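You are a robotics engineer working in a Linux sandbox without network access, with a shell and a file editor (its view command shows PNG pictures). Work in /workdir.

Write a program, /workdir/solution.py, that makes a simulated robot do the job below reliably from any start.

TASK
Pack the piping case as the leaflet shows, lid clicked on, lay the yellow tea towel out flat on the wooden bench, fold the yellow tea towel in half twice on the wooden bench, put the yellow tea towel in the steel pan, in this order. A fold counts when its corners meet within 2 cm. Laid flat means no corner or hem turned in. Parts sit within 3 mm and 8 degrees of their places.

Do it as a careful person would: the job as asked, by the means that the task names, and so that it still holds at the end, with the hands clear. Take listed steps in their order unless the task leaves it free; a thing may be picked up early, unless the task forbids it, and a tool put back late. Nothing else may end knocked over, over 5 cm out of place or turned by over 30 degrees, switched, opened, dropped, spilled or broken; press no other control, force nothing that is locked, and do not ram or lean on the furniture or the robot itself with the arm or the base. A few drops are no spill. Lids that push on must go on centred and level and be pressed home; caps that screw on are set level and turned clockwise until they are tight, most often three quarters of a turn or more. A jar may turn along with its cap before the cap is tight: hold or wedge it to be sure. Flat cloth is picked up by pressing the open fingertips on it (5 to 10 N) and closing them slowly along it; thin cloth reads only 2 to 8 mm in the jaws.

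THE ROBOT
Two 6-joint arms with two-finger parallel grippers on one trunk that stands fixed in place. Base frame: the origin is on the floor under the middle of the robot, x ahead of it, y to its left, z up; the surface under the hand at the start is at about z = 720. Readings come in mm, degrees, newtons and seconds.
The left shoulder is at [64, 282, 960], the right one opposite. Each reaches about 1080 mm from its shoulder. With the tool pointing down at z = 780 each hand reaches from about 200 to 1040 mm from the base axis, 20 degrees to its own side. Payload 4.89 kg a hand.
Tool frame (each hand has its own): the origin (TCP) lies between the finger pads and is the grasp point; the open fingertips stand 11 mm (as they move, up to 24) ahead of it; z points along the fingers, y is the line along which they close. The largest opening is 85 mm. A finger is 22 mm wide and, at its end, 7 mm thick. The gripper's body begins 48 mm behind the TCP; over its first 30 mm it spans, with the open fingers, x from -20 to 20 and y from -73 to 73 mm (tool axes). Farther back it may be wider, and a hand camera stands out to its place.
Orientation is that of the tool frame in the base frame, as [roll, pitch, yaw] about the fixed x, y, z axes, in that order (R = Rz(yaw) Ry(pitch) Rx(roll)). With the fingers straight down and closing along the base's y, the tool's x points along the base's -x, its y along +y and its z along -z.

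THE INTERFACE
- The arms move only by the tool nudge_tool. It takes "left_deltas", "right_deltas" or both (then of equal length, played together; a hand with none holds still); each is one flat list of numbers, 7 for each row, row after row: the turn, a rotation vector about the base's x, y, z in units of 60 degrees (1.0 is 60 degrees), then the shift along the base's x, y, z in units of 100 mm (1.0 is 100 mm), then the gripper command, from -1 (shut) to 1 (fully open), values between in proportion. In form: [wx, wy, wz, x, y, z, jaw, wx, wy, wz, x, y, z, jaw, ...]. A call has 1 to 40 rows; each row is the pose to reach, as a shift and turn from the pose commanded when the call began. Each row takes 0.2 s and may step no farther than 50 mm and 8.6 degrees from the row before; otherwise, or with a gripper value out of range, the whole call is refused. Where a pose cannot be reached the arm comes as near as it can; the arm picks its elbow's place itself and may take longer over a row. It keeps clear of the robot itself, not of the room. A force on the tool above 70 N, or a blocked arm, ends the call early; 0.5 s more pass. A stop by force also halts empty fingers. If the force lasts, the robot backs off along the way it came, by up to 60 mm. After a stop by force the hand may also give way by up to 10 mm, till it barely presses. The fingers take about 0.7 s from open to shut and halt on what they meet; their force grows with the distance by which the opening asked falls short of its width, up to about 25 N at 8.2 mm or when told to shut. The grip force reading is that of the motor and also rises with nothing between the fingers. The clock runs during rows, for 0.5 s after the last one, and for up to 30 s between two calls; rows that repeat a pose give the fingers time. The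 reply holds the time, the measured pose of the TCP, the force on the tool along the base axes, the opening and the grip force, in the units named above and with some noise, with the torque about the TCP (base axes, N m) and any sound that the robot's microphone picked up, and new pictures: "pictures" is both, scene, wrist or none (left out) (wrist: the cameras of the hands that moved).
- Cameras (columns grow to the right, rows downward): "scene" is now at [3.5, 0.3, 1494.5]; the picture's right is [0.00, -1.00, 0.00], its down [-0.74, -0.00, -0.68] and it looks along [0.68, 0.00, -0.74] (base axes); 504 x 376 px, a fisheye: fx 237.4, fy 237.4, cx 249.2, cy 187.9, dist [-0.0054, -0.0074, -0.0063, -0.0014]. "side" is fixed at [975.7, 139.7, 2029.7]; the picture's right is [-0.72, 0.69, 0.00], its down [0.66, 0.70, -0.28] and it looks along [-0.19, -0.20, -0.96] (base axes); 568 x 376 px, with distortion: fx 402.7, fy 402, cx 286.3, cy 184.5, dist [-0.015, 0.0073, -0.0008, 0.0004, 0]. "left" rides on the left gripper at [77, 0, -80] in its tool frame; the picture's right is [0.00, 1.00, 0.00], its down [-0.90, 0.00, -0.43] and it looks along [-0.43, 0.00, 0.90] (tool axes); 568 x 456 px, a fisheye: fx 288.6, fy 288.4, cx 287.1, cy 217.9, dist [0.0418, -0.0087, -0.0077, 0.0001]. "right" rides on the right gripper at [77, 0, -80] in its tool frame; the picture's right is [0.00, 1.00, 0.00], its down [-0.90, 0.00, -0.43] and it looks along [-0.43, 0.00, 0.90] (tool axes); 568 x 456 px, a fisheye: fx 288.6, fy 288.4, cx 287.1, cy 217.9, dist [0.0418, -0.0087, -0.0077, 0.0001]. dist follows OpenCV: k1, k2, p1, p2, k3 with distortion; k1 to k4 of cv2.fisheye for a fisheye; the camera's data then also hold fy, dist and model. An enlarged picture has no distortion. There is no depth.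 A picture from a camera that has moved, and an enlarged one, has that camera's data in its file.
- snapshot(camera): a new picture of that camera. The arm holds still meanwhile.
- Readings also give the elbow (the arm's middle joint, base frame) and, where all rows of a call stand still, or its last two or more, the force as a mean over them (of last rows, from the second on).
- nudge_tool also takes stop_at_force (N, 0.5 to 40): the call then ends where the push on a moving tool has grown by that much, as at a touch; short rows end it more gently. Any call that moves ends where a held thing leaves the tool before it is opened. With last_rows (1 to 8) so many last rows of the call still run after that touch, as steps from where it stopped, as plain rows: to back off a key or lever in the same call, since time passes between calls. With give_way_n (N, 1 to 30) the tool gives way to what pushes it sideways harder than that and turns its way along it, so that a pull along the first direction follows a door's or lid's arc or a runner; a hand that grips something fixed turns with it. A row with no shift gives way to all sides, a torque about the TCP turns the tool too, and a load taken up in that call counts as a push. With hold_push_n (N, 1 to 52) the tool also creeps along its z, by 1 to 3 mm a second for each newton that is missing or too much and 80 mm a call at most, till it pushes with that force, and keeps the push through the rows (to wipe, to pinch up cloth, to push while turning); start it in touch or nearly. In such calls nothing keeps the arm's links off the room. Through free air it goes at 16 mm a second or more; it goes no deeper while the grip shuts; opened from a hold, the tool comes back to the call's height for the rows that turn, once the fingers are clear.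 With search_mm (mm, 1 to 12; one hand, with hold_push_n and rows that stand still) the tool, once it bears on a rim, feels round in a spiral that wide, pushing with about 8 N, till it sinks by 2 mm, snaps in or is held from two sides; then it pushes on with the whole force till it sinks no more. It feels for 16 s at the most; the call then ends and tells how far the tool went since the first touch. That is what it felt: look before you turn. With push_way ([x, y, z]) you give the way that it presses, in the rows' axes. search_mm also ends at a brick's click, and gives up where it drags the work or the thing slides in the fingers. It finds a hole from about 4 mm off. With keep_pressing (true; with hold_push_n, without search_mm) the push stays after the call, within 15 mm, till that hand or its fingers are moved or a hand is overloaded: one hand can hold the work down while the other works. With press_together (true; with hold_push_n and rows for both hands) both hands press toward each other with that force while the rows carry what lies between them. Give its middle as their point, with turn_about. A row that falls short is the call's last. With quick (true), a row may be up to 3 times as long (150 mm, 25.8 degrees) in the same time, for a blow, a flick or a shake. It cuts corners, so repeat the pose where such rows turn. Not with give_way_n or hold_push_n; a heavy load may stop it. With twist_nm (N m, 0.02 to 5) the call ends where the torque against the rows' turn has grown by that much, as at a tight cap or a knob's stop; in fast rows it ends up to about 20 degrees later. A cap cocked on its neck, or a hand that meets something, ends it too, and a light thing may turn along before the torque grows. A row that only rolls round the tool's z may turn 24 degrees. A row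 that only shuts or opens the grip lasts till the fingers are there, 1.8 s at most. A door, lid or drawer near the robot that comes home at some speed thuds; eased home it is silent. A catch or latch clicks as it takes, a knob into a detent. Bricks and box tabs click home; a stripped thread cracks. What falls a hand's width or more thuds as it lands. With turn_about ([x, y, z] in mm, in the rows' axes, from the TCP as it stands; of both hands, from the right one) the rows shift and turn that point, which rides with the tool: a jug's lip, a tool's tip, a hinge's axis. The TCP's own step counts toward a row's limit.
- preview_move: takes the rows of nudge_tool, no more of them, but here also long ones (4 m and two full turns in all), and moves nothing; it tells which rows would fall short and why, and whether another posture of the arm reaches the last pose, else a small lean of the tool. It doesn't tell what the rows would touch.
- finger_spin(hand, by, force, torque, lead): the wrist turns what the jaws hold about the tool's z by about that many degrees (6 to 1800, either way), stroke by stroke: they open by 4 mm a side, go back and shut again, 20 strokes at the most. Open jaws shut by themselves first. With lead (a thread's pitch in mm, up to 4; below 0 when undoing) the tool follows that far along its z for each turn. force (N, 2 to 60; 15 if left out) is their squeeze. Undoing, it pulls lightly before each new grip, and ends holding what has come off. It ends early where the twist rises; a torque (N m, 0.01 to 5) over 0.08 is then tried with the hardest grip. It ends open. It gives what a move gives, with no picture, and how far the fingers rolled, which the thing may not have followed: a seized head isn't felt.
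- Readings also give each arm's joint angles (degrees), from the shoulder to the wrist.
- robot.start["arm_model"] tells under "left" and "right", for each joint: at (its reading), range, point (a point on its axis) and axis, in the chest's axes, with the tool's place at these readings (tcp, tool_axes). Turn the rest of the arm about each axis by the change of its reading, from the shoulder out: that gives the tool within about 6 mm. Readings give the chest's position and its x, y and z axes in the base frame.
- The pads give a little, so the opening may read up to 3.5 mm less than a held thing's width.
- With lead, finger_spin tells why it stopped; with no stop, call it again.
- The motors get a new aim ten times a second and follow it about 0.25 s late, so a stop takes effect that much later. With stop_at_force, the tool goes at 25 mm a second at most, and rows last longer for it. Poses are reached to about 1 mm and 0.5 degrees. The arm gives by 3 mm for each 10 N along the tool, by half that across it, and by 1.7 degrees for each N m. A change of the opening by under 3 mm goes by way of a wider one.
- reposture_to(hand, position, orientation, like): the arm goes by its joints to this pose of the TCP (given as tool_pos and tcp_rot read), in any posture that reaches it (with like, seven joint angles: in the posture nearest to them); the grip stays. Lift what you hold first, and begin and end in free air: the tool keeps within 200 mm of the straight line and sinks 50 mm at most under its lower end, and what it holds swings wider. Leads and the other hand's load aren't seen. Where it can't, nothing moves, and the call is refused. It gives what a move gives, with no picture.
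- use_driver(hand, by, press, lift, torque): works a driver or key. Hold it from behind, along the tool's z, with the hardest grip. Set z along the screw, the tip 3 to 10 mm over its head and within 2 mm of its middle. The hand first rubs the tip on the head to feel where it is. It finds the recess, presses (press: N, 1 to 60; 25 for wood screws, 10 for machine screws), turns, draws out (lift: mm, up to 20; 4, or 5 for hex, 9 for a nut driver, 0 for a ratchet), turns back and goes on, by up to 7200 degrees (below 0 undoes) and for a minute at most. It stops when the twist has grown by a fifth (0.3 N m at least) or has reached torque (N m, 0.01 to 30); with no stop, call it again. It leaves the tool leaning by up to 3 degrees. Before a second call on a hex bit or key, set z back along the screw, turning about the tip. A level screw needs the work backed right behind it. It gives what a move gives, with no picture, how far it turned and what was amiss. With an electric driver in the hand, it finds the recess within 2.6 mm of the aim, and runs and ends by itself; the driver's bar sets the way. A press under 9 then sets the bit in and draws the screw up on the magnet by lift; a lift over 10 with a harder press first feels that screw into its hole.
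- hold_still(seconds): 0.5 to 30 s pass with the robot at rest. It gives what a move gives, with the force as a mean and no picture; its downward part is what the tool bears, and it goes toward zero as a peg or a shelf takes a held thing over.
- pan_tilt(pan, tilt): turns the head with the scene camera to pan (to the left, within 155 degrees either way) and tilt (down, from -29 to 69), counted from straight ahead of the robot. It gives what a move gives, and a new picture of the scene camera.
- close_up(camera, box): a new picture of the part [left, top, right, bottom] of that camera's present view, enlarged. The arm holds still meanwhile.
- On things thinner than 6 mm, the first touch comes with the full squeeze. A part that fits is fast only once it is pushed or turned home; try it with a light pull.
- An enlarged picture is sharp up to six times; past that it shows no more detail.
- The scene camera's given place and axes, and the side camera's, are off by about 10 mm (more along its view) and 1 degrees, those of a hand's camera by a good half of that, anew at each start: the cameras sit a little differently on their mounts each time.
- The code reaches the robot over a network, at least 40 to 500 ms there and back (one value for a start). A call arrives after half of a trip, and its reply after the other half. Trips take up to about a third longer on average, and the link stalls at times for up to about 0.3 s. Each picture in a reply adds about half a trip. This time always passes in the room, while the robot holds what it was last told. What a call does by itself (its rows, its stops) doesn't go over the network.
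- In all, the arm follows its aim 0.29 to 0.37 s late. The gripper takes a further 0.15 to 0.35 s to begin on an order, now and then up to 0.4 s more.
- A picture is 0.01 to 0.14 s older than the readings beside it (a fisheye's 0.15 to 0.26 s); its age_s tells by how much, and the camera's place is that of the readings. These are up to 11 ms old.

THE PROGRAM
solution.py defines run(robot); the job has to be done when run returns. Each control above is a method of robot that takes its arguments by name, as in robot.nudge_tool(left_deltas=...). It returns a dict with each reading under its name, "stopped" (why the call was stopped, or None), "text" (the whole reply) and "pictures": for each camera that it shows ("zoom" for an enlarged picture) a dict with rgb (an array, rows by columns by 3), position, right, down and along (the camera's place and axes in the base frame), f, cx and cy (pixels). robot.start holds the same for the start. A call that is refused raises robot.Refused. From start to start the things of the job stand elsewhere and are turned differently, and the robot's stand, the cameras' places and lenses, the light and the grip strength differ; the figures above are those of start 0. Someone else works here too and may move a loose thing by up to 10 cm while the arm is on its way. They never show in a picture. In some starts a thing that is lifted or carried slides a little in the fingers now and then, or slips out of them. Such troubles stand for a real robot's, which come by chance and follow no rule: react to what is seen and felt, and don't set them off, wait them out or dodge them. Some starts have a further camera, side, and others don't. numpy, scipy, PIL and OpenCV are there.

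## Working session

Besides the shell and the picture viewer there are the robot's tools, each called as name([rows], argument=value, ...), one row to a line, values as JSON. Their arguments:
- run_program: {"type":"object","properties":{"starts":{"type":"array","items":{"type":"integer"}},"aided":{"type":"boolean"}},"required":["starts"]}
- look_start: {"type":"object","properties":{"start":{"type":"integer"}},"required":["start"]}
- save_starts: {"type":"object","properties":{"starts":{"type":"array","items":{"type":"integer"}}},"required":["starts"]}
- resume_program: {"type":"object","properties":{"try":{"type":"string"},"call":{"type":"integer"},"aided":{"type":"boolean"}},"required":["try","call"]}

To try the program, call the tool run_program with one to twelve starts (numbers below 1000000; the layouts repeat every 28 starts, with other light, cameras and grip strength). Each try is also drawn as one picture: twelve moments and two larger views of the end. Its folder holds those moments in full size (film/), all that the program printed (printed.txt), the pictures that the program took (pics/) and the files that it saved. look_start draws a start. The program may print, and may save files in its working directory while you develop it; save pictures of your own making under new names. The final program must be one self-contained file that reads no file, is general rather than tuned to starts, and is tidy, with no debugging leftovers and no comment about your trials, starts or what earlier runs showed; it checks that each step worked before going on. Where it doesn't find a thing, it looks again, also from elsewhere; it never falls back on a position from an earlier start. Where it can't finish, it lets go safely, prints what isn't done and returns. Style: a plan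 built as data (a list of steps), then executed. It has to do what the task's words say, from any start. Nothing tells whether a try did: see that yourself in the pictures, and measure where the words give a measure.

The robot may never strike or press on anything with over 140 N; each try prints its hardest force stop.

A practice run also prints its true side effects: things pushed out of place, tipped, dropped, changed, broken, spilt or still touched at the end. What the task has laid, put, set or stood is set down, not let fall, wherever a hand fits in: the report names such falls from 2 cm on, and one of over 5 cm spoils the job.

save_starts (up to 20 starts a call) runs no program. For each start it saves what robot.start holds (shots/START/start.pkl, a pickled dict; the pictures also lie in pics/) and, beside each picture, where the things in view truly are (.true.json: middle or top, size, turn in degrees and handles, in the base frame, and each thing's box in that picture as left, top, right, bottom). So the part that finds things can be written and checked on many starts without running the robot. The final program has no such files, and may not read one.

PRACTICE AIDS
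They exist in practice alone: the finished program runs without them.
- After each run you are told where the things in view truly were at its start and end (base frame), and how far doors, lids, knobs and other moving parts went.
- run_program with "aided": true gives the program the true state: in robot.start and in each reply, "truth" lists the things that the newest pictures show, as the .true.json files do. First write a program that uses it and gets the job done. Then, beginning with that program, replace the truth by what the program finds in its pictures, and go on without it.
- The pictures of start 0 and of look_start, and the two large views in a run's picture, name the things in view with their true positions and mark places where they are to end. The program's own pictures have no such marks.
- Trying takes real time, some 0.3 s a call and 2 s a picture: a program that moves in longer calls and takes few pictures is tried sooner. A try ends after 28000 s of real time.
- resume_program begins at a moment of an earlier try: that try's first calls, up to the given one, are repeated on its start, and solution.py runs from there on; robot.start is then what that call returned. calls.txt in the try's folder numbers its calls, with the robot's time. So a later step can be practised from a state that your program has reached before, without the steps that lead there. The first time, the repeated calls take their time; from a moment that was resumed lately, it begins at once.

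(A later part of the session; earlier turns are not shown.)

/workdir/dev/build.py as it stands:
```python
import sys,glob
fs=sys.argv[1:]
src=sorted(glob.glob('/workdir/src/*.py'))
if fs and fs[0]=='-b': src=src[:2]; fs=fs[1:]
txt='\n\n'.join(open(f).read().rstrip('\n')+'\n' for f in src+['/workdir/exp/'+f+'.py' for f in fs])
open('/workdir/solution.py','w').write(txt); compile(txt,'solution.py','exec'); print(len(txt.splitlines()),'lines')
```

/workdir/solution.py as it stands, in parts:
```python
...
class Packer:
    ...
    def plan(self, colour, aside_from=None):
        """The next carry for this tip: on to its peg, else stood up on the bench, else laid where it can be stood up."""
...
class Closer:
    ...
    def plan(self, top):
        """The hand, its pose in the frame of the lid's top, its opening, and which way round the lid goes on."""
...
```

```bash
cd /workdir && cat src/j_hands.py src/z_plan.py exp/full.py dev/t_kin.py dev/kinall.sh
```

```text
# ---------------------------------------------------------------- handling cloth

class ClothHands:
    """Looks at the towel, pinches it up, carries it and lays it down."""

    PRESS = dict(hold_push_n=7.0, push_way=[0, 0, -1])
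    STROKE = dict(hold_push_n=3.5, push_way=[0, 0, -1])

    def __init__(self, rig, scene):
        self.rig, self.scene, self.planner = rig, scene, Planner(rig)
        self.holding, self.pinched = {}, {}

    @property
    def cloth(self):
        return self.scene.things["towel"]

    def watch(self, place=None):
        """The towel's outline. While a hand holds the towel, one picture of the given place has to do."""
        rig, views, cloth = self.rig, [], None
        place = self.cloth.middle if place is None else place
        for _ in range(1 if self.holding else 3):
            view = rig.look_at(place, 330.0 if self.holding else 440.0, [hand for hand in HANDS if hand not in self.holding], aim=12.0)
            views += [view] if view else []
            cloth = self.scene.find_towel(views) if views else None
            if cloth is None or cloth.sure.mean() > 0.995:
                break
            place = (cloth.middle + cloth.outline[~cloth.sure].mean(0)) / 2
        if cloth is None and not self.holding:
            cloth = self.scene.find_towel(self.scene.overview())
        if cloth is None:
            raise Missed("the towel is not in sight")
        if self.scene.is_closed:
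            self.scene.find_pan(views, 0.7, self.scene.things["pan"].pose.p)
            self.scene.follow_closed_case(views)
        return cloth

    def placements(self, taken, needed, wanted, turn_step, cell):
        """Frames on the bench, spread evenly, in which the `needed` rectangle is free: each with a cost that is low
        where the `wanted` one has room to spare. A rectangle is given as where it begins and ends along x, and its width."""
        def rim(begin, end, width):
            corners = np.array([[begin, -width / 2, 0], [end, -width / 2, 0], [end, width / 2, 0], [begin, width / 2, 0]])
            return np.vstack([np.linspace(a, b, 6, endpoint=False) for a, b in zip(corners, np.roll(corners, -1, 0))])

        bench, found = self.scene.bench, {}
        places = np.array([(back - BENCH[0] / 2, left, 0) for back in range(14, 470, 8) for left in range(-440, 441, 8)], float)
        origins = bench.pose.to_base(places) * [1, 1, 0] + UP * self.scene.floor
        for yaw in bench.yaw + np.arange(0, 360, turn_step):
            axes = level_frame(np.zeros(3), yaw)
            usable = np.flatnonzero(taken.plan_distance(origins[:, None] + axes.to_base(rim(*needed))).min(1) > 4)
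            spare = taken.plan_distance(origins[usable, None] + axes.to_base(rim(*wanted)))
            costs = np.clip(24 - spare.min(1), 0, 30) + 0.8 * np.clip(-spare, 0, 80).mean(1)
            for cost, k in sorted(zip(costs, usable), key=lambda entry: entry[0]):
                found.setdefault((yaw, *((places[k, :2] + [BENCH[0] / 2, cell / 2]) // cell)), (level_frame(origins[k], yaw), cost))
        return list(found.values())

    def run_in_over_edge(self, frame, width):
        """How far short of this frame hanging cloth is clear of the bench's front edge; None if that is no way to it."""
        back = self.scene.bench.pose.to_local(frame.to_base([[0, -width / 2, 0], [0, width / 2, 0]]))[:, 0] + BENCH[0] / 2
        outward = frame.r[:, 0] @ self.scene.bench.pose.r[:, 0]
        return (back.max() + 40) / outward if outward > 0.93 and back.min() < 60 else None

    # ---- pinching

    def nip(self, hand, tool, opening, anchor):
        """Presses the open fingertips on the cloth and closes them slowly; tells how thick the cloth between them is."""
        def closing(width):
            if anchor is None:
                return tool
            axes = turn(np.cross(UP, anchor), -min(math.degrees(math.atan(4.5 / (width + 7))), 12)) @ tool.r
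            tips = tool.advanced(finger_reach(opening)).p + anchor * (opening - width) / 2
            return Pose(at_height(tips - axes[:, 2] * finger_reach(width), tool.p[2]), axes)

        rig = self.rig
        rig.move({hand: [closing(opening).shifted(UP * 18)]}, 30.0, opening, settle=1)
        rig.move({hand: [closing(opening).shifted(UP * -8)]}, 4.0, stop_at_force=4.0)
        tool = Pose(at_height(tool.p, rig.pose(hand).p[2]), tool.r)
        widths = [opening] + list(np.linspace(opening, 8 if anchor is None else 12, int(opening / 6)))
        rig.play({hand: [(closing(width), width) for width in widths]}, **self.PRESS)
        rig.jaws([hand], 0.0, **self.PRESS)
        for _ in range(3):
            if anchor is None and rig.squeeze(hand) < 17:
                rig.play({hand: [(rig.pose(hand).shifted(UP * 1.5), 3.5)]})
                rig.jaws([hand], 0.0)
        return rig.width(hand)

    def smooth_out(self, hand, opening, creep=np.zeros(3)):
        """Opens the fingers while they bear on the cloth, which spreads the ridge that they have made."""
        rig = self.rig
        with contextlib.suppress(Dropped):
            rig.move({hand: [rig.pose(hand).shifted(UP * -14)]}, 3.0, stop_at_force=2.5)
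            rig.play({hand: [(rig.pose(hand).shifted(creep * share), opening * share) for share in np.linspace(0, 1.2, 10).clip(0, 1)]},
                     **self.STROKE)
        rig.jaws([hand], opening)

    def drag(self, start, by):
        """Presses shut fingertips on the cloth and slides it along the bench."""
        rig, ways = self.rig, []
        for hand, swing in itertools.product(HANDS, (0, 45, -45)):
            yaw = bearing(start - rig.arms[hand].base) + swing
            cost, tracks, _ = self.planner.best_way([{hand: Aim(point, yaw, 0.0, True)} for point in (start, start + by)], {hand: 0})
            if tracks:
                ways.append((cost + 0.1 * abs(swing) + 12 * rig.is_parked(hand), hand, tracks[hand][0]))
        ways = [(hand, tool.shifted(UP * 45)) for _, hand, tool in sorted(ways, key=lambda way: way[0])]
        hand = rig.travel_to_any(ways, 12.0, margin=5.0, ignore=("towel",))
        if hand is None:
            raise Unreachable("no hand can get at the towel's corner")
        rig.move({hand: [rig.pose(hand).shifted(UP * -33)]}, 20.0, 0.0)
        rig.move({hand: [rig.pose(hand).shifted(UP * -22)]}, 4.0, stop_at_force=2.5)
        shares = np.concatenate([[0, 0], np.linspace(0, 1, 3 + int(np.linalg.norm(by) / 6)), [1]])
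        rig.play({hand: [(rig.pose(hand).shifted(by * share), 0.0) for share in shares]}, **self.STROKE)
        rig.shift(hand, UP * 25, speed=15.0)
        rig.move({hand: [rig.pose(hand).shifted(UP * 35)]}, opening=12.0)

    def displacement(self, hand, around, radius):
        """How far the towel's outline near a point has moved since it was last watched."""
        sheet = Sheet.around(at_height(around, self.cloth.middle[2]), (2 * radius + 40,) * 2, 2.0)
        newer = Cloth.find(self.scene.without([self.rig.look(hand)], "leaflet", "case", "lid"), sheet)
        shift = newer and self.cloth.shift_to(newer, sheet.frame.p, radius)
        if shift is None:
            raise Displaced("the towel is not where it was")
        return shift

    def pinch(self, hand, scheme):
        rig, aim, tool = self.rig, scheme.pinches[hand], scheme.lifting[hand][0]
        rig.travel(hand, tool.shifted(UP * HOVER), opening=aim.opening, settle=1)
        if scheme.at_corners:
            tool = tool.shifted(self.displacement(hand, aim.point + heading(aim.yaw) * 20, 65.0))
        elif not self.holding and np.linalg.norm(self.displacement(hand, aim.point, 230.0)) > 9:
            raise Displaced("the towel is not where it was")
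        for attempt in range(4 if aim.anchor is None else 1):
            opening = aim.opening + 4 * attempt
            with contextlib.suppress(Dropped):
                width = self.nip(hand, tool.shifted(heading(aim.yaw) * -5 * attempt), opening, aim.anchor)
                log('  PINCH',hand,attempt,width,rig.squeeze(hand))
                if width > (aim.thickness if attempt < 3 else HELD_WIDTH):
                    self.holding[hand], self.pinched[hand] = scheme.flips[hand], aim.point
                    return
            if rig.width(hand) > HELD_WIDTH and aim.anchor is None:
                self.smooth_out(hand, opening)
            rig.jaws([hand], rig.width(hand) + 8, wait=1)
            rig.shift(hand, UP * 25, speed=15.0)
        rig.rise([hand], self.scene.floor + 110)
        raise Missed("the fingers do not get hold of the towel")

    def check_holds(self):
        if any(self.rig.width(hand) < HELD_WIDTH for hand in self.holding):
            raise Dropped("the towel has left the fingers")

    def release(self, hands, smoothing=False):
        """Lets go; with `smoothing`, the corners that have come down on the free bench are spread out."""
        rig = self.rig
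        for hand in hands if smoothing else ():
            aim = Aim.of(rig.pose(hand), self.holding[hand])
            if aim.point[2] < self.scene.floor + 22 and self.scene.taken().plan_distance(aim.point + heading(aim.yaw) * 15) > 22:
                self.smooth_out(hand, RELEASE_OPENING, heading(aim.yaw) * 15)
        rig.jaws(hands, RELEASE_OPENING, over=3, wait=1)
        self.holding = {hand: flip for hand, flip in self.holding.items() if hand not in hands}
        rig.rise(hands, max(self.scene.floor + 120, *(rig.pose(hand).p[2] + 30 for hand in hands)))

    # ---- carrying

    @property
    def span(self):
        return dist(*(self.rig.fingertips(hand) for hand in HANDS))

    def stretch(self, longest):
        """Moves the hands apart till the cloth between them is taut."""
        rig, apart = self.rig, unit(self.rig.fingertips("left") - self.rig.fingertips("right"))
        goals = {}
        for hand, side in zip(HANDS, (1, -1)):
            poses = [rig.pose(hand).shifted(apart * side * by) for by in np.linspace(0, max(longest - self.span, 10) / 2, 12)]
            usable = rig.arms[hand].fits(poses) & (rig.clearance(hand, poses, ignore=Planner.IGNORED) > 12)
            goals[hand] = [poses[int(np.argmin(np.append(usable[1:], False)))]]
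        rig.move(goals, 2.5, stop_at_force=1.5)

    def replan(self, schemes, middle, taut):
        """The first of the schemes from where the hands are now, or else the best of the others that holds the cloth alike.
        Once the cloth is taut, its span tells which of them fit it."""
        sides = {hand: np.sign(left) for hand, (left, _) in schemes[0].hang.holds.items()}
        alike = [replace(scheme, pinches={}) for scheme in schemes
                 if sides == {hand: np.sign(left) for hand, (left, _) in scheme.hang.holds.items()}]
        span = self.span if taut and len(sides) == 2 else schemes[0].hang.span
        least = min(abs(scheme.hang.span - span) for scheme in alike)
        alike = [replace(scheme, hang=scheme.hang.spanning(self.span - 2)) if taut and len(sides) == 2 else scheme
                 for scheme in alike if abs(scheme.hang.span - span) < least + 1]
        scheme = abs(schemes[0].hang.span - span) < least + 1 and self.planner.work_out(alike[0], middle, self.holding)
        scheme = scheme or self.planner.choose(alike, middle, self.holding)
        if scheme is None:
            raise Blocked("there is no way to lay the towel down")
        return scheme

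    def lift(self, schemes, middle, speed, spares=()):
        """Takes the towel up, over `middle`, by the best of these schemes, and tells which that is.
        The `spares` are for the case that it turns out to hang otherwise than thought."""
        rig = self.rig
        scheme = self.planner.choose(schemes, middle, self.holding)
        if scheme is None:
            raise Unreachable("the hands have no way to take the towel")
        log('SCHEME',round(scheme.cost),{h:(np.round(a.point).astype(int).tolist(),round(a.yaw)) for h,a in scheme.pinches.items()},np.round(self.scene.bench.pose.to_local(scheme.lay.frame.p)[:2]+[347,0]),round(wrap(bearing(scheme.lay.frame.r[:,0])-self.scene.bench.yaw)),'edge' if scheme.lay.over_edge else '',scheme.lay.height,round(scheme.hang.span),{h[0]:[round(tilt_of(-q.r[:,2])) for q in scheme.lifting[h]+scheme.laying[h]] for h in scheme.lifting})
        for hand in scheme.pinches:
            self.pinch(hand, scheme)
        if scheme.pinches:
            scheme = self.replan([scheme, *schemes], middle, not scheme.hang.loose)
        rig.move(scheme.lifting, speed, settle=2)
        if scheme.hang.loose:
            self.check_holds()
            self.stretch(max(other.hang.span for other in [scheme, *spares]) + 18)
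            log('  span',round(self.span),'expected',round(scheme.hang.span))
            scheme = self.replan([scheme, *schemes, *spares], np.mean([rig.fingertips(hand) for hand in HANDS], 0), True)
            rig.move(scheme.lifting, speed, settle=1)
        self.check_holds()
        return scheme

    def lay(self, scheme, speed):
        self.rig.move(scheme.laying, speed, settle=1)
        self.check_holds()
# ---------------------------------------------------------------- the plan

@dataclass
class Step:
    """One step of the job. If it fails, the plan goes on from the step named `again_from`, or ends if there is none."""

    name: str
    action: object
    again_from: str = None


def build_plan(rig, scene, spreader):
    packer, folder = Packer(rig, scene, spreader.uncover), Folder(spreader.hands)
    lay_flat = "lay the towel out flat"
    return [
        Step("find the things of the job", scene.survey),
        *(Step(f"put the {colour} tip on its peg", functools.partial(packer.pack_tip, colour)) for colour in COLOURS),
        Step("click the lid on", Closer(rig, scene).close),
        Step(lay_flat, spreader.lay_flat),
        Step("fold the towel in half", folder.fold_once, again_from=lay_flat),
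        Step("fold the towel in half again", folder.fold_twice, again_from=lay_flat),
        Step("put the towel in the pan", folder.put_in_pan, again_from=lay_flat),
    ]


def execute(plan, let_go, restarts=4):
    """Runs the steps in their order; returns those that are not done."""
    names, index = [step.name for step in plan], 0
    while index < len(plan):
        step = plan[index]
        log('=====',step.name)
        try:
            step.action()
            index += 1
        except Failed as trouble:
            print(f"Could not {step.name}: {trouble}.")
            log('FAILED',repr(trouble))
            with contextlib.suppress(Failed):
                let_go()
            if step.again_from is None or restarts == 0:
                break
            index, restarts = names.index(step.again_from), restarts - 1
    return names[index:]


def run(robot):
    rig = Rig(robot)
    scene = Scene(rig)
    spreader = Spreader(ClothHands(rig, scene))
    left_undone = execute(build_plan(rig, scene, spreader), spreader.let_go)
    for hand in HANDS * 2:
        with contextlib.suppress(Failed):
            rig.park(hand)
    print("Not done: " + "; ".join(left_undone) + "." if left_undone else "The job is done.")
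import os,re
START=int(re.search(r'start(\d+)',os.getcwd()).group(1)) if 'start' in os.getcwd() else 0
VARIANT=START%2
CAP=2500
class TimeUp(BaseException): pass
def tlog(robot,what):
    t=robot.truth.get('yellow tea towel')
    if t:
        C=np.array(t['own_corners']); D=cdist(C,C)
        log('TRUTH',what,'open',t['lies_open'],'top',t['top_z'],'corners',C.astype(int).tolist(),'d01,32,03,12,02,13',np.round([D[0,1],D[3,2],D[0,3],D[1,2],D[0,2],D[1,3]]).astype(int).tolist())
_run=run
def run(robot):
    import traceback
    robot=Rec(robot); ow=ClothHands.watch; ol=Rig.look; log('VARIANT',VARIANT,os.getcwd())
    def watch(self,place=None):
        robot.tag='watch'; c=ow(self,place); tlog(robot,'watch'); robot.tag=''; return c
    def look(self,camera):
        if time.time()-robot.t0>CAP: raise TimeUp()
        return ol(self,camera)
    ClothHands.watch=watch; Rig.look=look
    try: _run(robot)
    except TimeUp: log('TIMEUP'); print('TIMEUP')
    except Exception: log(traceback.format_exc()); print('CRASH')
"""offline kinematic test of the towel pipeline with ideal cloth: python dev/t_kin.py N..."""
import sys
VERB='-v' in sys.argv
OUT=[]
VARIANT=int('-B' in sys.argv)
def log(*a):
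    OUT.append(' '.join(map(str,a)))
    if VERB: print(*a)
exec(open('/workdir/dev/lib.py').read())
np.set_printoptions(suppress=True,linewidth=200,precision=1)
class KinRobot:
    def __init__(s,n):
        s.start=start(n); s.r=dict(s.start); s.time=0; s.rig=None; s.mingap=999; s.minclear=999
    def nudge_tool(s,pictures=None,**kw):
        rig=s.rig; r=dict(s.r); tr={}
        for h in HANDS:
            if h+'_deltas' not in kw: continue
            D=np.reshape(kw[h+'_deltas'],(-1,7)); P=rig.pose(h)
            st=np.diff(np.vstack([np.zeros(7),D]),axis=0)
            assert np.linalg.norm(st[:,3:6],axis=1).max()<=.5001 and max(np.linalg.norm(turn_between(rotation(a*60),rotation(b*60))) for a,b in zip(np.vstack([np.zeros(3),D[:-1,:3]]),D[:,:3]))<=8.6,('step',st)
            tr[h]=[Pose(P.p+d[3:6]*100,rotation(d[:3]*60)@P.r) for d in D]
            if 'stop_at_force' in kw:
                if len([k for k in kw if 'deltas' in k])==2: pass
                else: tr[h]=[q for q in tr[h] if q.advanced(finger_reach(rig.opening[h])).p[2]-11*abs(q.r[2,0])>720] or [P]
        if len(tr)==2 and 'stop_at_force' in kw:
            ok=[k for k in range(len(tr['left'])) if dist(tr['left'][k].advanced(24).p,tr['right'][k].advanced(24).p)<=s.span] or [0]
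            tr={h:tr[h][:ok[-1]+1] for h in tr}
        for h in tr:
            J,f,_=rig.arms[h].solve(*stacked(tr[h])); a=rig.arms[h]
            if not ((J>=a.low-[3,3,9,4,8,3])&(J<=a.high+[3,3,9,4,8,3])).all(): log('!! unreachable row',h,np.round(J[~f][0]))
            c=rig.clearance(h,tr[h],ignore=('bench','towel')).min(); s.minclear=min(s.minclear,c)
            Q=tr[h][-1]; w=(np.reshape(kw[h+'_deltas'],(-1,7))[-1,6]+1)*42.5
            r[h+'_tool_pos']=Q.p.tolist(); r[h+'_tcp_rot']=Rotation.from_matrix(Q.r).as_euler('xyz',degrees=True).tolist(); r[h+'_gripper_width']=max(w,7.); r[h+'_finger_force']=25.
        s.mingap=min(s.mingap,rig.arm_gap(tr).min()); s.time+=.2*len(next(iter(tr.values())))+.8
        r['stopped']=None; r['text']=''; s.r=r; return r
def mkscene(n):
    rb=KinRobot(n); rig=Rig(rb); rb.rig=rig; sc=Scene(rig); T=truth(n); B=T['wooden bench']; yaw=B['yaw']-90; yaw=wrap(yaw,180) if abs(wrap(yaw,180))<44 else 45
    sc.bench=Box.standing(B['top'],yaw,BENCH,719); F=level_frame(at_height(B['top'],720)-heading(yaw)*347.5,yaw)
    t=T['piping case']; sc.things['case']=Box.standing(t['centre'],t['yaw'],CASE,720); sc.set_lid(level_frame(at_height(t['centre'],783),t['yaw']))
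    t=T['towel pan']; b=Box.standing(t['top'],t['yaw'],PAN,720); sc.things['pan']=Tray(b.pose,b.size)
    sc.things['board']=Box.standing(F.to_base([314,335,0]),yaw,BOARD,720)
    foot=level_frame(F.to_base([448,70,0]),yaw); face=foot.r@turn([0,1,0],27); sl=265/math.cos(math.radians(27))
    sc.things['leaflet']=Box(Pose(foot.p+face@[10,0,sl/2],face),np.array([20.,480,sl])); sc.things["leaflet's back"]=Box.standing(foot.to_base([158,0,0]),yaw,(70,480,265),720)
    for nm,sd in (('fl',1),('fr',-1)): sc.things[nm]=Box.standing(sc.bench.pose.to_base([0,sd*1005,0]),yaw,(855,800,50),720)
    for h in HANDS:
        Q=rig.resting_pose(h); rb.r[h+'_tool_pos']=Q.p.tolist(); rb.r[h+'_tcp_rot']=Rotation.from_matrix(Q.r).as_euler('xyz',degrees=True).tolist()
    rig.reading=rb.r
    return rb,rig,sc,T
def mkcloth(sc,polys):
    sh=sc.area(2.0); sh.frame.p[2]=722; m=np.zeros(sh.shape,np.uint8)
    for P in polys: cv2.fillPoly(m,[np.int32(sh.to_pixels(np.array(P))*16)],1,shift=4)
    sc.things['towel']=Cloth(sh,m>0,np.ones(sh.shape,bool),[]); return sc.things['towel']
Cloth.roughness=lambda *a:1.0
Cloth.edge_on_top=lambda s,c:0.006*((c.point[1]>s.middle[1])==('-L' in sys.argv))
def trial(n):
    rb,rig,sc,T=mkscene(n); H=ClothHands(rig,sc); sp=Spreader(H); fo=Folder(H); state={}
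    t=T['yellow tea towel']; c=at_height(t['centre'],722); A=at_height(t['own_corners'][3],722); fr=level_frame(A,bearing(c-A))
    state['polys']=[c+circle(95),fr.to_base([(0,0,0),(90,90,0),(90,-90,0)])]; mkcloth(sc,state['polys'])
    rig.look=lambda cam:'view'; sc.find_towel=lambda v:mkcloth(sc,state['polys']); sc.find_pan=lambda v:True
    H.displacement=lambda *a:np.zeros(3)
    ost=H.stretch
    def stretch(l): rb.span=429 if l>440 else (329 if H.span>290 else 231); ost(l)
    H.stretch=stretch; olay=H.lay
    def lay(s,speed):
        olay(s,speed); F=s.lay.frame; d=s.hang.drop
        rect=lambda a,b,w:F.to_base([(a,-w/2,0),(b,-w/2,0),(b,w/2,0),(a,w/2,0)])
        if d>450: P=[F.to_base([(0,0,0),(70,70,0),(350,90,0),(350,-90,0),(70,-70,0)])]
        elif d>350: P=[rect(0,403 if s.lay.height<10 else 290,305)]
        elif d==268: P=[rect(0,305 if s.lay.height<10 else 220,403)]
        elif d==232: P=[F.to_base([(0,69*k,0),(225,240*k,0),(225,-230*k,0)]) for k in (1,-1)]
        elif len(s.hang.holds)==2: P=[rect(0,d+1,305 if d>180 else 200)]
        else: P=[sc.things['pan'].pose.to_base([(-75,-100,0),(75,-100,0),(75,100,0),(-75,100,0)])]
        state['polys']=P
    H.lay=lay; t0=time.time(); res='OK'
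    try:
        for f in (sp.lay_flat,fo.fold_once,fo.fold_twice,fo.put_in_pan): log('==',f.__name__); f()
    except Failed as e: res=repr(e)+' in '+f.__name__
    except Exception:
        import traceback; res=traceback.format_exc()[-500:]
    return f'{n} {res} cpu{time.time()-t0:.0f} move{rb.time:.0f} gap{rb.mingap:.0f} clear{rb.minclear:.0f} costs {[l.split()[1] for l in OUT if l.startswith("SCHEME")]} {[l for l in OUT if l.startswith(("TROUBLE","!!"))][:2]}'
for n in [int(a) for a in sys.argv[1:] if a.isdigit()]:
    OUT.clear(); print(trial(n),flush=True); open(f'/tmp/kin{n}.txt','w').write('\n'.join(OUT))
#!/bin/bash
# usage: [OPT=-L] kinall.sh N...
export OMP_NUM_THREADS=1 OPENBLAS_NUM_THREADS=1
cd /workdir; printf '%s\n' "$@" | xargs -P2 -n1 python dev/t_kin.py $OPT 2>&1 | tr -d "'," | cut -c1-260 | sort -n
```

```bash
cd /workdir && cat src/g_survey.py
```

```text
# ---------------------------------------------------------------- finding the things of the job

BENCH = (695.0, 1200.0, 1.0)
LEAFLET = (193.0, 420.0, 265.0)
LEAFLET_LEAN = 27.0
PAN = (215.0, 275.0, 40.0)
BOARD = (220.0, 240.0, 8.0)
CASE = (200.0, 112.0, 13.0)
LID = (194.0, 106.0, 57.0)
KNOB = (54.0, 15.0, 26.0)
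DISC_RADIUS = 16.9
PEG_PLACES = np.array([(38.0 * (k - 2), 24.0, 0.0) for k in range(5)] + [(38.0 * (k - 1.5), -24.0, 0.0) for k in range(4)])
PEGS = [f"peg {k}" for k in range(len(PEG_PLACES))]

# Hue, and brightness beside that of the wood.
COLOURS = {"brown": (19, 0.45), "pink": (340, 1.0), "purple": (278, 0.55), "blue": (225, 0.65), "teal": (177, 0.6),
           "green": (122, 0.55), "yellow": (48, 1.0), "orange": (25, 1.0), "red": (3, 0.8)}
WARM = ("brown", "yellow", "orange", "red")


def vivid(view):
    """Where a picture is more strongly coloured than the wood, the floor and the cloth are."""
    warm = float(np.clip(view.wood_saturation + 0.13, 0.58, 0.74))
    needed = np.interp(view.hue, [0, 8, 14, 42, 48, 58, 74, 290, 320, 340, 360],
                       [0.45, warm - 0.08, warm, warm, 0.74, 0.74, 0.3, 0.26, 0.15, 0.19, 0.45])
    return ramp(view.saturation - needed, -0.05, 0.07) * ramp(view.saturation * view.brightness, 0.06, 0.12)


def typical_hue(hues):
    rough = bearing(np.mean([heading(hue) for hue in hues], 0))
    return (rough + np.median(wrap(hues - rough))) % 360


def colour_at(views, points):
    """The hue and the brightness that these points have in the views that see them."""
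    hues, brightness = [], []
    for view in views:
        pixels = view.project(points[view.sees(points)])
        if len(pixels):
            hues += list(view.sample(view.hue, pixels, nearest=True))
            brightness += list(view.sample(view.brightness, pixels))
    return (typical_hue(np.array(hues)), float(np.median(brightness))) if hues else None


def colour_mismatch(colour, shade):
    hue, brightness = shade
    return (wrap(colour[0] - hue) / (12 if abs(wrap(hue - 20)) < 45 else 22)) ** 2 + (math.log(colour[1] / brightness) / 0.5) ** 2


def piping_tip(pose, nose=5.3):
    return Cone(pose, 12.0, 16.0, 43.0, nose)


def resting_tip(xy, yaw, tilt, ground, nose=5.3):
    """A tip that touches the ground, with its middle over xy and its nose tilted from upright toward `yaw`."""
    axes = turn(UP, yaw) @ turn([0, 1, 0], tilt)
    tip = piping_tip(Pose(at_height(xy, 0) - axes[:, 2] * 21.5, axes), nose)
    return piping_tip(tip.pose.shifted(UP * (ground - tip.corners()[:, 2].min())), nose)


class Scene:
    """What stands on the bench. All that is found goes into the rig's record of things to keep clear of."""

    def __init__(self, rig):
        self.rig, self.things, self.floor = rig, rig.things, rig.floor
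        self.bench = None
        self.pegs = {}
        self.shades = {hand: COLOURS for hand in HANDS}
        self.packed = []
        self.is_closed = False

    def area(self, scale):
        return Sheet.around(self.bench.pose.p, (BENCH[0] + 160, BENCH[1] + 160), scale, self.bench.yaw)

    def on_bench(self, margin):
        return lambda points: self.bench.plan_distance(points) < -margin

    def support(self, xy):
        """The name of what a small thing at this place lies on."""
        under = [name for name in ("case", "board") if name in self.things and self.things[name].plan_distance(xy) < 4]
        return under[0] if under else "bench"

    def ground(self, xy):
        return self.floor if self.support(xy) == "bench" else self.things[self.support(xy)].top

    def taken(self):
        """The part of the bench's level that is no free bench, the towel aside."""
        sheet = self.area(4.0)
        points = sheet.points() + UP * 4
        taken = self.bench.plan_distance(points) > 0
        for name, thing in self.things.items():
            if name != "towel":
                taken |= np.minimum(thing.plan_distance(points), thing.distance(points)) < (45 if name in self.loose_colours() else 1)
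        return Region(sheet, taken)

    def loose_colours(self):
        return [name for name in COLOURS if name not in self.packed]

    def without(self, views, *names, margin=4.0):
        solids = [self.things[name].corners(margin) for name in names if name in self.things]
        return [view.without(solids) for view in views]

    def find_box(self, views, measures, size, base, least, near=None):
        """A box of this size whose top shows high in one of the measures; None if none scores at least so much."""
        def top(values):
            return [Box.standing(values, values[2], size, base).outline(base + height)]

        length, width, height = size
        layers = [(base + height, patch(length - 8, width - 8), border(length + 8, width + 8, 22))]
        area = self.area(4.0) if near is None else Sheet.around(near, (length + width + 200,) * 2, 4.0)
        place, score, measure = max(((*match_stencil(views, area, measure, layers, math.hypot(length, width) / 2 + 40, range(0, 180, 4),
                                                     self.on_bench(min(length, width) / 4)), measure) for measure in measures),
                                    key=lambda match: match[1])
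        log('  box',size,round(score,2),measure.__name__)
        if score < least:
            return None
        place = fit_outline(views, top, place, np.array([15.0, 15.0, 4.0]), (14, 8, 5), 9.0, measure).values
        return Box.standing(place, place[2], size, base)

    # ---- the furniture

    def find_bench(self, views):
        depth, length, _ = BENCH
        layers = [(self.floor, border(depth - 160, length - 160, 75), border(depth + 10, length + 10, 75))]
        area = Sheet.around((700, 0, self.floor), (2200, 3000), 14.0)
        place, score = match_stencil(views, area, wood, layers, 800, range(0, 180, 3))
        if score < 0.35:
            return False
        place[2] = wrap(place[2] + (180 if heading(place[2])[:2] @ place[:2] < 0 else 0))
        self.bench = Box.standing(place, place[2], BENCH, self.floor - 1)
        return True

    def refine_bench(self, views):
        def solid(values):
            return [Box.standing(values, values[2], BENCH, self.floor - 1).outline(self.floor)]

        fit = fit_outline(views, solid, [*self.bench.pose.p[:2], self.bench.yaw], np.array([30.0, 30.0, 3.0]),
                          (50, 25, 12, 7), 25.0, wood)
        self.bench = Box.standing(fit.values, fit.values[2], BENCH, self.floor - 1)
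        for name, side in (("furniture on the left", 1), ("furniture on the right", -1)):
            middle = self.bench.pose.to_base([0, side * (BENCH[1] / 2 + 405), 0])
            self.things[name] = Box.standing(middle, self.bench.yaw, (BENCH[0] + 160, 800, 50), self.floor)

    def find_leaflet(self, views):
        depth, width, height = LEAFLET
        slope = math.tan(math.radians(LEAFLET_LEAN))
        layers = [(self.floor, patch(30, width, (17, 0)), patch(30, width, (-17, 0)))]
        for rise in (30, 90, 160):
            strip, wider = patch(30, width, (slope * rise, 0)), patch(30, width + 100, (slope * rise, 0))
            layers.append((self.floor + rise, strip, lambda x, y, a=strip, b=wider: b(x, y) & ~a(x, y)))

        def front(values):
            corners = [(slope * rise, side * width / 2, rise) for side in (-1, 1) for rise in (0, height)]
            return [Pose(at_height(values, self.floor), turn(UP, values[2])).to_base(corners)]

        views = self.without(views, "pan", "case")
        place, score = match_stencil(views, self.area(5.0), colourless, layers, 300,
                                     self.bench.yaw + np.arange(-45, 46, 3), self.on_bench(60))
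        if score < 0.3:
            return False
        place = fit_outline(views, front, place, np.array([20.0, 20.0, 8.0]), (35, 20, 10), 15.0, colourless).values
        foot = Pose(at_height(place, self.floor), turn(UP, place[2]))
        face = foot.r @ turn([0, 1, 0], LEAFLET_LEAN)
        slant = height / math.cos(math.radians(LEAFLET_LEAN))
        self.things["leaflet"] = Box(Pose(foot.p + face @ [10, 0, slant / 2], face), np.array([20.0, width + 6, slant]))
        self.things["leaflet's back"] = Box.standing(foot.to_base([depth - 35, 0, 0]), place[2], (70, width, height), self.floor)
        return True

    # ---- the case

    @property
    def case(self):
        box = self.things["case"]
        return Pose(at_height(box.pose.p, box.top), box.pose.r)

    def set_case(self, place):
        self.things["case"] = Box.standing(place, place[2], CASE, self.floor)
        for name, peg in zip(PEGS, PEG_PLACES):
            self.things[name] = Cone(Pose(self.case.to_base(peg), self.case.r), 10.0, 4.0, 19.0, 5.0)
        for colour in self.packed:
            self.things[colour] = piping_tip(self.seat(colour))

    def seat(self, colour):
        return self.things[PEGS[self.pegs[colour]]].pose

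    def find_case(self, views):
        def discs(x, y, radius=14):
            return np.min([np.hypot(x - peg[0], y - peg[1]) for peg in PEG_PLACES], 0) < radius

        layers = [(self.floor + CASE[2], lambda x, y: patch(*CASE[:2])(x, y) & ~discs(x, y, 19), discs)]
        place, score = match_stencil(views, self.area(3.0), colourless, layers, 118,
                                     range(0, 360, 4), self.on_bench(20))
        if score > 0.4:
            self.set_case(place)
        return score > 0.4

    def fit_case(self, views, calibrate=(), reaches=(6, 3)):
        """Measures the case by its coloured discs, and with it how the cameras to calibrate sit on their mounts."""
        def discs(values):
            for view in views:
                if view.camera in calibrate:
                    view.remount(values[3:].reshape(-1, 6)[calibrate.index(view.camera)])
            top = Pose(at_height(values, self.floor + CASE[2]), turn(UP, values[2]))
            return [top.to_base(peg + circle(DISC_RADIUS)) for peg in PEG_PLACES]

        guess = np.concatenate([[*self.case.p[:2], self.things["case"].yaw], *(self.rig.mounts[hand] for hand in calibrate)])
        spread = np.array([12.0, 12.0, 3.0] + [5.0, 5.0, 6.0, 0.5, 0.5, 0.5] * len(calibrate))
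        rough = fit_outline(views, discs, guess, spread, reaches, 6.0, lambda view: -colourless(view))
        return fit_outline(views, discs, rough.values, spread, (3, 1.5), 3.5, tolerance=0.6)

    def check_case(self, view, update=True):
        """Measures the case anew in a close picture; False if it is not there any more."""
        fit = self.fit_case(self.without([view], *PEGS, *self.packed, margin=0.8))
        log('  casefit',np.round(fit.values-[*self.case.p[:2],self.things["case"].yaw],1),round(fit.agreement,2),round(fit.coverage,2))
        if update and fit.agreement > 0.6 and fit.coverage > 0.12:
            self.set_case(fit.values)
        return fit.agreement > 0.55

    def name_pegs(self, views):
        colours = [colour_at(views, self.case.to_base(peg + circle(13.0))) for peg in PEG_PLACES]
        if None in colours:
            return False
        names = list(COLOURS)
        rows, columns = linear_sum_assignment([[colour_mismatch(colour, COLOURS[name]) for name in names] for colour in colours])
        self.pegs = {names[column]: int(row) for row, column in zip(rows, columns)}
        for hand in HANDS:
            own = [view for view in views if view.camera == hand]
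            self.shades[hand] = {name: colour_at(own, self.seat(name).p + circle(13.0)) or COLOURS[name] for name in names}
        return True

    def tinted(self, view, colour):
        """Where a picture shows this colour, in shade or as bright as the same camera saw it on the case."""
        off = np.minimum(*(abs(wrap(view.hue - shades[colour][0])) for shades in (COLOURS, self.shades[view.camera])))
        return (vivid(view) * ramp(off, *((16, 9) if colour in WARM else (36, 24)))).astype(np.float32)

    def mismatches(self, views, tip):
        """How badly the tip's colour in these pictures fits that of each loose tip; None if they do not show it."""
        points = tip.pose.to_base(np.vstack([circle(radius, z) for radius, z in ((9.5, 7), (9.5, 14), (7, 21), (5, 29))]))
        hues, glare, brightness = [], [], []
        for view in views:
            pixels = view.project(points[view.sees(points)])
            pixels = pixels[view.sample(vivid(view).astype(np.float32), pixels) > 0.3] if len(pixels) else pixels
            if len(pixels) > 10:
                hues += list(view.sample(view.hue, pixels, nearest=True))
                glare += list(view.sample(view.rgb, pixels, nearest=True).max(1))
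                brightness += list(view.sample(view.brightness, pixels))
        if not hues:
            return None
        seen = typical_hue(np.array(hues)[np.array(glare) <= max(np.percentile(glare, 15), 240)]), np.median(brightness)
        return {name: colour_mismatch(seen, COLOURS[name]) for name in self.loose_colours()}

    # ---- the other things

    def find_pan(self, views, least=0.55, near=None):
        pan = self.find_box(self.without(views, "leaflet", "case"), (pale, white), PAN, self.floor, least, near)
        if pan:
            self.things["pan"] = Tray(pan.pose, pan.size)
        return pan is not None

    def set_lid(self, pose):
        """`pose` is that of the middle of the lid's top face."""
        self.things["lid"] = Box(pose.advanced(-LID[2] / 2), np.array(LID))
        self.things["knob"] = Box(pose.advanced(KNOB[2] / 2), np.array(KNOB))

    def find_lid(self, views):
        lid = self.find_box(self.without(views, "leaflet", "case", "pan"), (pale, white), LID, self.floor + BOARD[2], 0.45)
        if lid:
            self.set_lid(lid.pose.advanced(LID[2] / 2))
        return lid is not None

    def find_board(self, views):
        board = self.find_box(self.without(views, "leaflet", "lid", "pan"), (dark_grey,), BOARD, self.floor, 0.35)
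        if board:
            self.things["board"] = board
        return board is not None

    def follow_closed_case(self, views):
        """Notices if the closed case has been moved, as far as these pictures show it."""
        lid = self.things["lid"]
        found = self.find_box(self.without(views, "leaflet", "pan"), (pale, white), LID, lid.top - LID[2], 0.62, lid.pose.p)
        if found and dist(found.pose.p, lid.pose.p) > 20:
            log('CASE MOVED',found.pose.p-lid.pose.p)
            self.set_lid(found.pose.advanced(LID[2] / 2))
            self.things["case"] = Box.standing(found.pose.p, found.yaw, CASE, self.floor)

    def find_towel(self, views):
        sheet = self.area(2.0)
        sheet.frame.p[2] = self.floor + 2
        cloth = Cloth.find(self.without(views, "leaflet", "case", "lid"), sheet)
        if cloth:
            self.things["towel"] = cloth
        return cloth

    # ---- the tips

    def measure_tip(self, views, colour, near, search, known=None):
        """The tip of this colour within `search` mm of a place, and how well it fits the pictures (1 at best).

        From aslant a tip that stands looks much like one that lies, so how it was `known` to be counts too.
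        """
        ground, matches = self.ground(near), []
        sheet = Sheet.around(at_height(near, ground + 14), (2 * search + 110,) * 2, 1.25)
        flats = [view.flatten(sheet, self.tinted(view, colour)) for view in views]
        for yaw, tilt in [(0, 0)] + [(yaw, 103) for yaw in range(0, 360, 20)]:
            corners, score = resting_tip(near, yaw, tilt, ground).corners(), 0.0
            for view, (values, seen) in zip(views, flats):
                inside = np.zeros((89, 89), np.uint8)
                outline = (view.cast(corners, ground + 14) - sheet.frame.p)[:, :2] / sheet.scale + 44
                cv2.fillConvexPoly(inside, cv2.convexHull(np.round(outline).astype(np.int32)), 1)
                around = cv2.dilate(inside, np.ones((9, 9))) - inside
                kernel = (inside / inside.sum() - around / around.sum()).astype(np.float32)
                score = score + cv2.filter2D(((values - 0.3) * seen).astype(np.float32), -1, kernel) / len(views)
            score = np.where(np.linalg.norm(sheet.points() - sheet.frame.p, axis=-1) < search, score, -1)
            row, column = np.unravel_index(np.argmax(score), score.shape)
            matches.append((score[row, column], sheet.to_base([column, row])[:2], yaw, tilt))
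        fits = [(0.0, 0.0, None)]
        for score, xy, yaw, tilt in [matches[0], max(matches[1:], key=lambda match: match[0])]:
            if score < 0.15:
                continue
            ground = self.ground(xy)
            fit = fit_outline(views, lambda v: [resting_tip(v, v[2], v[3], ground, v[4]).corners()], [*xy, yaw, tilt, 5.3],
                              np.array([5.0, 5.0, 25.0, 4.0 if tilt else 0.01, 0.5]), (4, 2.5, 1.5), 2.5, tolerance=0.7)
            tip, quality = resting_tip(fit.values, *fit.values[2:4], ground, fit.values[4]), (score + fit.agreement) / 2
            unchanged = known is not None and dist(known.middle, tip.middle) < 18 and known.axis @ tip.axis > 0.8
            fits.append((quality + 0.15 * unchanged, quality, tip))
        _, quality, tip = max(fits, key=lambda fit: fit[0])
        return tip, quality

    def find_tips(self, views):
        """Finds the tips that are not packed yet."""
        views = self.without(self.without(views, "leaflet", "lid", *self.packed), "case", *PEGS, margin=-1.0)
        names, sheet, found = self.loose_colours(), self.area(3.0), []
        sheet.frame.p[2] += 18
        for name in names:
            values = merged(views, sheet, lambda view: self.tinted(view, name))[0] * self.on_bench(-15)(sheet.points())
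            blobs = cv2.GaussianBlur(values, (0, 0), 2.2) - cv2.GaussianBlur(values, (0, 0), 7)
            peaks = np.argwhere((blobs == cv2.dilate(blobs, np.ones((11, 11)))) & (blobs > 0.1))
            for row, column in sorted(peaks, key=lambda peak: -blobs[tuple(peak)])[:4]:
                place = sheet.to_base([column, row])
                best = sorted((view for view in views if view.sees(place + circle(14.0)).mean() > 0.6),
                              key=lambda view: dist(view.pose.p, place) / unit(view.pose.p - place)[2] ** 3)[:2]
                tip, quality = self.measure_tip(best, name, place, 16.0) if best else (None, 0)
                mismatches = quality > 0.4 and self.mismatches(best, tip)
                if mismatches:
                    in_the_cloth = name in WARM and self.things["towel"].plan_distance(place) < -15
                    found.append((quality - 0.35 * in_the_cloth, tip, mismatches))
        found.sort(key=lambda item: -item[0])
        found = [item for k, item in enumerate(found) if all(dist(item[1].middle, better[1].middle) > 17 for better in found[:k])]
        costs = np.array([[min(mismatches[name] + 10 * (1 - quality), 9) for name in names]
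                          for quality, _, mismatches in found]).reshape(len(found), len(names))
        for name in names:
            self.things.pop(name, None)
        for row, column in zip(*linear_sum_assignment(costs)):
            if costs[row, column] < 9:
                self.things[names[column]] = found[row][1]

    # ---- looking round

    def overview(self, places=((-150, -390), (90, -390), (90, 0), (-150, 0), (-150, 370), (90, 370)), distance=430.0, swing=0.0):
        """Pictures from high over these places of the bench, given from its middle to the back and to the left."""
        views = [self.rig.look_at(self.bench.pose.to_base([back, left, 0]), distance, yaw=self.bench.yaw + swing, aim=8.0)
                 for back, left in places]
        return [view for view in views if view]

    def keep_above(self, height):
        self.things["unexplored"] = Box.standing(self.bench.pose.p, self.bench.yaw, (*BENCH[:2], height), self.floor)

    def locate_bench(self):
        rig = self.rig
        views = [rig.view_of(camera, rig.robot.start["pictures"][camera]) for camera in ("scene",) + HANDS]
        rig.move({hand: [Pose(at_height(rig.pose(hand).p, rig.resting_pose(hand).p[2]), rig.pose(hand).r)] for hand in HANDS})
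        for pan in (0, -45, 45, None):
            if self.find_bench(views):
                return
            if pan is not None:
                rig.reading = rig.robot.pan_tilt(pan=pan, tilt=48)
                views.append(rig.look("scene"))
        raise Failed("the wooden bench is not in sight")

    def calibrate(self):
        """Measures the case from several sides, which also shows how the hands' cameras sit on their mounts."""
        views = []
        for hand in sorted(HANDS, key=self.rig.is_parked):
            outward = bearing(self.case.p - self.rig.arms[hand].base)
            for swing, distance, slant, aim in ((-65, 240, 0, 4), (0, 300, 20, 20), (65, 240, 0, 12)):
                views.append(self.rig.look_at(self.case.p, distance, (hand,), outward + swing, slant, aim))
        views = [view for view in views if view]
        hands = tuple(hand for hand in HANDS if any(view.camera == hand for view in views))
        if not views or not self.find_case(views):
            return False
        fit = self.fit_case(views, hands, (17, 12, 8, 5))
        if fit.agreement < 0.6:
            return False
        self.set_case(fit.values[:3])
        self.rig.mounts.update(zip(hands, fit.values[3:].reshape(-1, 6)))
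        return self.name_pegs(views)

    def survey(self):
        self.locate_bench()
        views = []
        for swing in (0, 50, -50):
            self.keep_above(LEAFLET[2] + 15)
            views += self.overview(swing=swing)
            self.refine_bench(views)
            if self.find_case(views) and self.find_pan(views) and self.find_leaflet(views):
                self.keep_above(LID[2] + KNOB[2] + 15)
                if self.pegs or self.calibrate():
                    for view in views:
                        view.remount(self.rig.mounts[view.camera])
                    self.refine_bench(views)
                    if self.find_pan(views) and self.find_leaflet(views) and self.find_lid(views) and self.find_towel(views):
                        self.find_board(views)
                        self.find_tips(views)
                        del self.things["unexplored"]
                        return
        raise Failed("the case, its lid, the leaflet, the towel and the pan were not all found")

    def look_again(self, swing=0.0, closely=False):
        """Looks over the whole bench for the loose things, and if asked from close by round the lid."""
        self.keep_above(LID[2] + KNOB[2] + 15)
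        views = self.overview(swing=swing)
        if closely:
            back, left, _ = self.bench.pose.to_local(self.things["lid"].pose.p)
            views += self.overview([(back + b, left + a) for a in (-170, 0, 170) for b in (-250, -60)], 270.0, -swing)
        del self.things["unexplored"]
        self.find_pan(views)
        self.find_lid(views)
        self.find_towel(views)
        if self.find_case(views):
            for _ in range(2):
                view = self.rig.look_at(self.case.p, 220.0)
                if view:
                    self.set_case(self.fit_case(self.without([view], *PEGS, *self.packed), reaches=(12, 8, 4)).values)
        self.find_tips(views)
```

```bash
cd /workdir && cat >> exp/full.py <<'EOF'
_exec=execute
def execute(plan,let_go,restarts=4):
    left=_exec(plan,let_go,restarts)
    return left[:1]+_exec(plan[-4:],let_go,restarts) if 4<len(left)<len(plan) else left
EOF
python dev/build.py rec full && python -c "import ast;ast.parse(open('solution.py').read())" && python -m pyflakes solution.py 2>/dev/null | head; mkdir -p /tmp/kinA && cp /tmp/kin*.txt /tmp/kinA/; cat > /tmp/bg.sh <<'EOF'
cd /workdir; export OMP_NUM_THREADS=1 OPENBLAS_NUM_THREADS=1
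rm -rf /tmp/snap; mkdir -p /tmp/snap/L /tmp/snap/B
for o in L B; do
seq 0 27 | xargs -P2 -n1 timeout 200 python dev/t_kin.py -$o 2>&1 | tr -d "'," | cut -c1-260 | sort -n > /tmp/snap/$o.txt
cp /tmp/kin*.txt /tmp/snap/$o/
done
EOF
nohup bash /tmp/bg.sh >/dev/null 2>&1 &
```

```text
2950 lines
```

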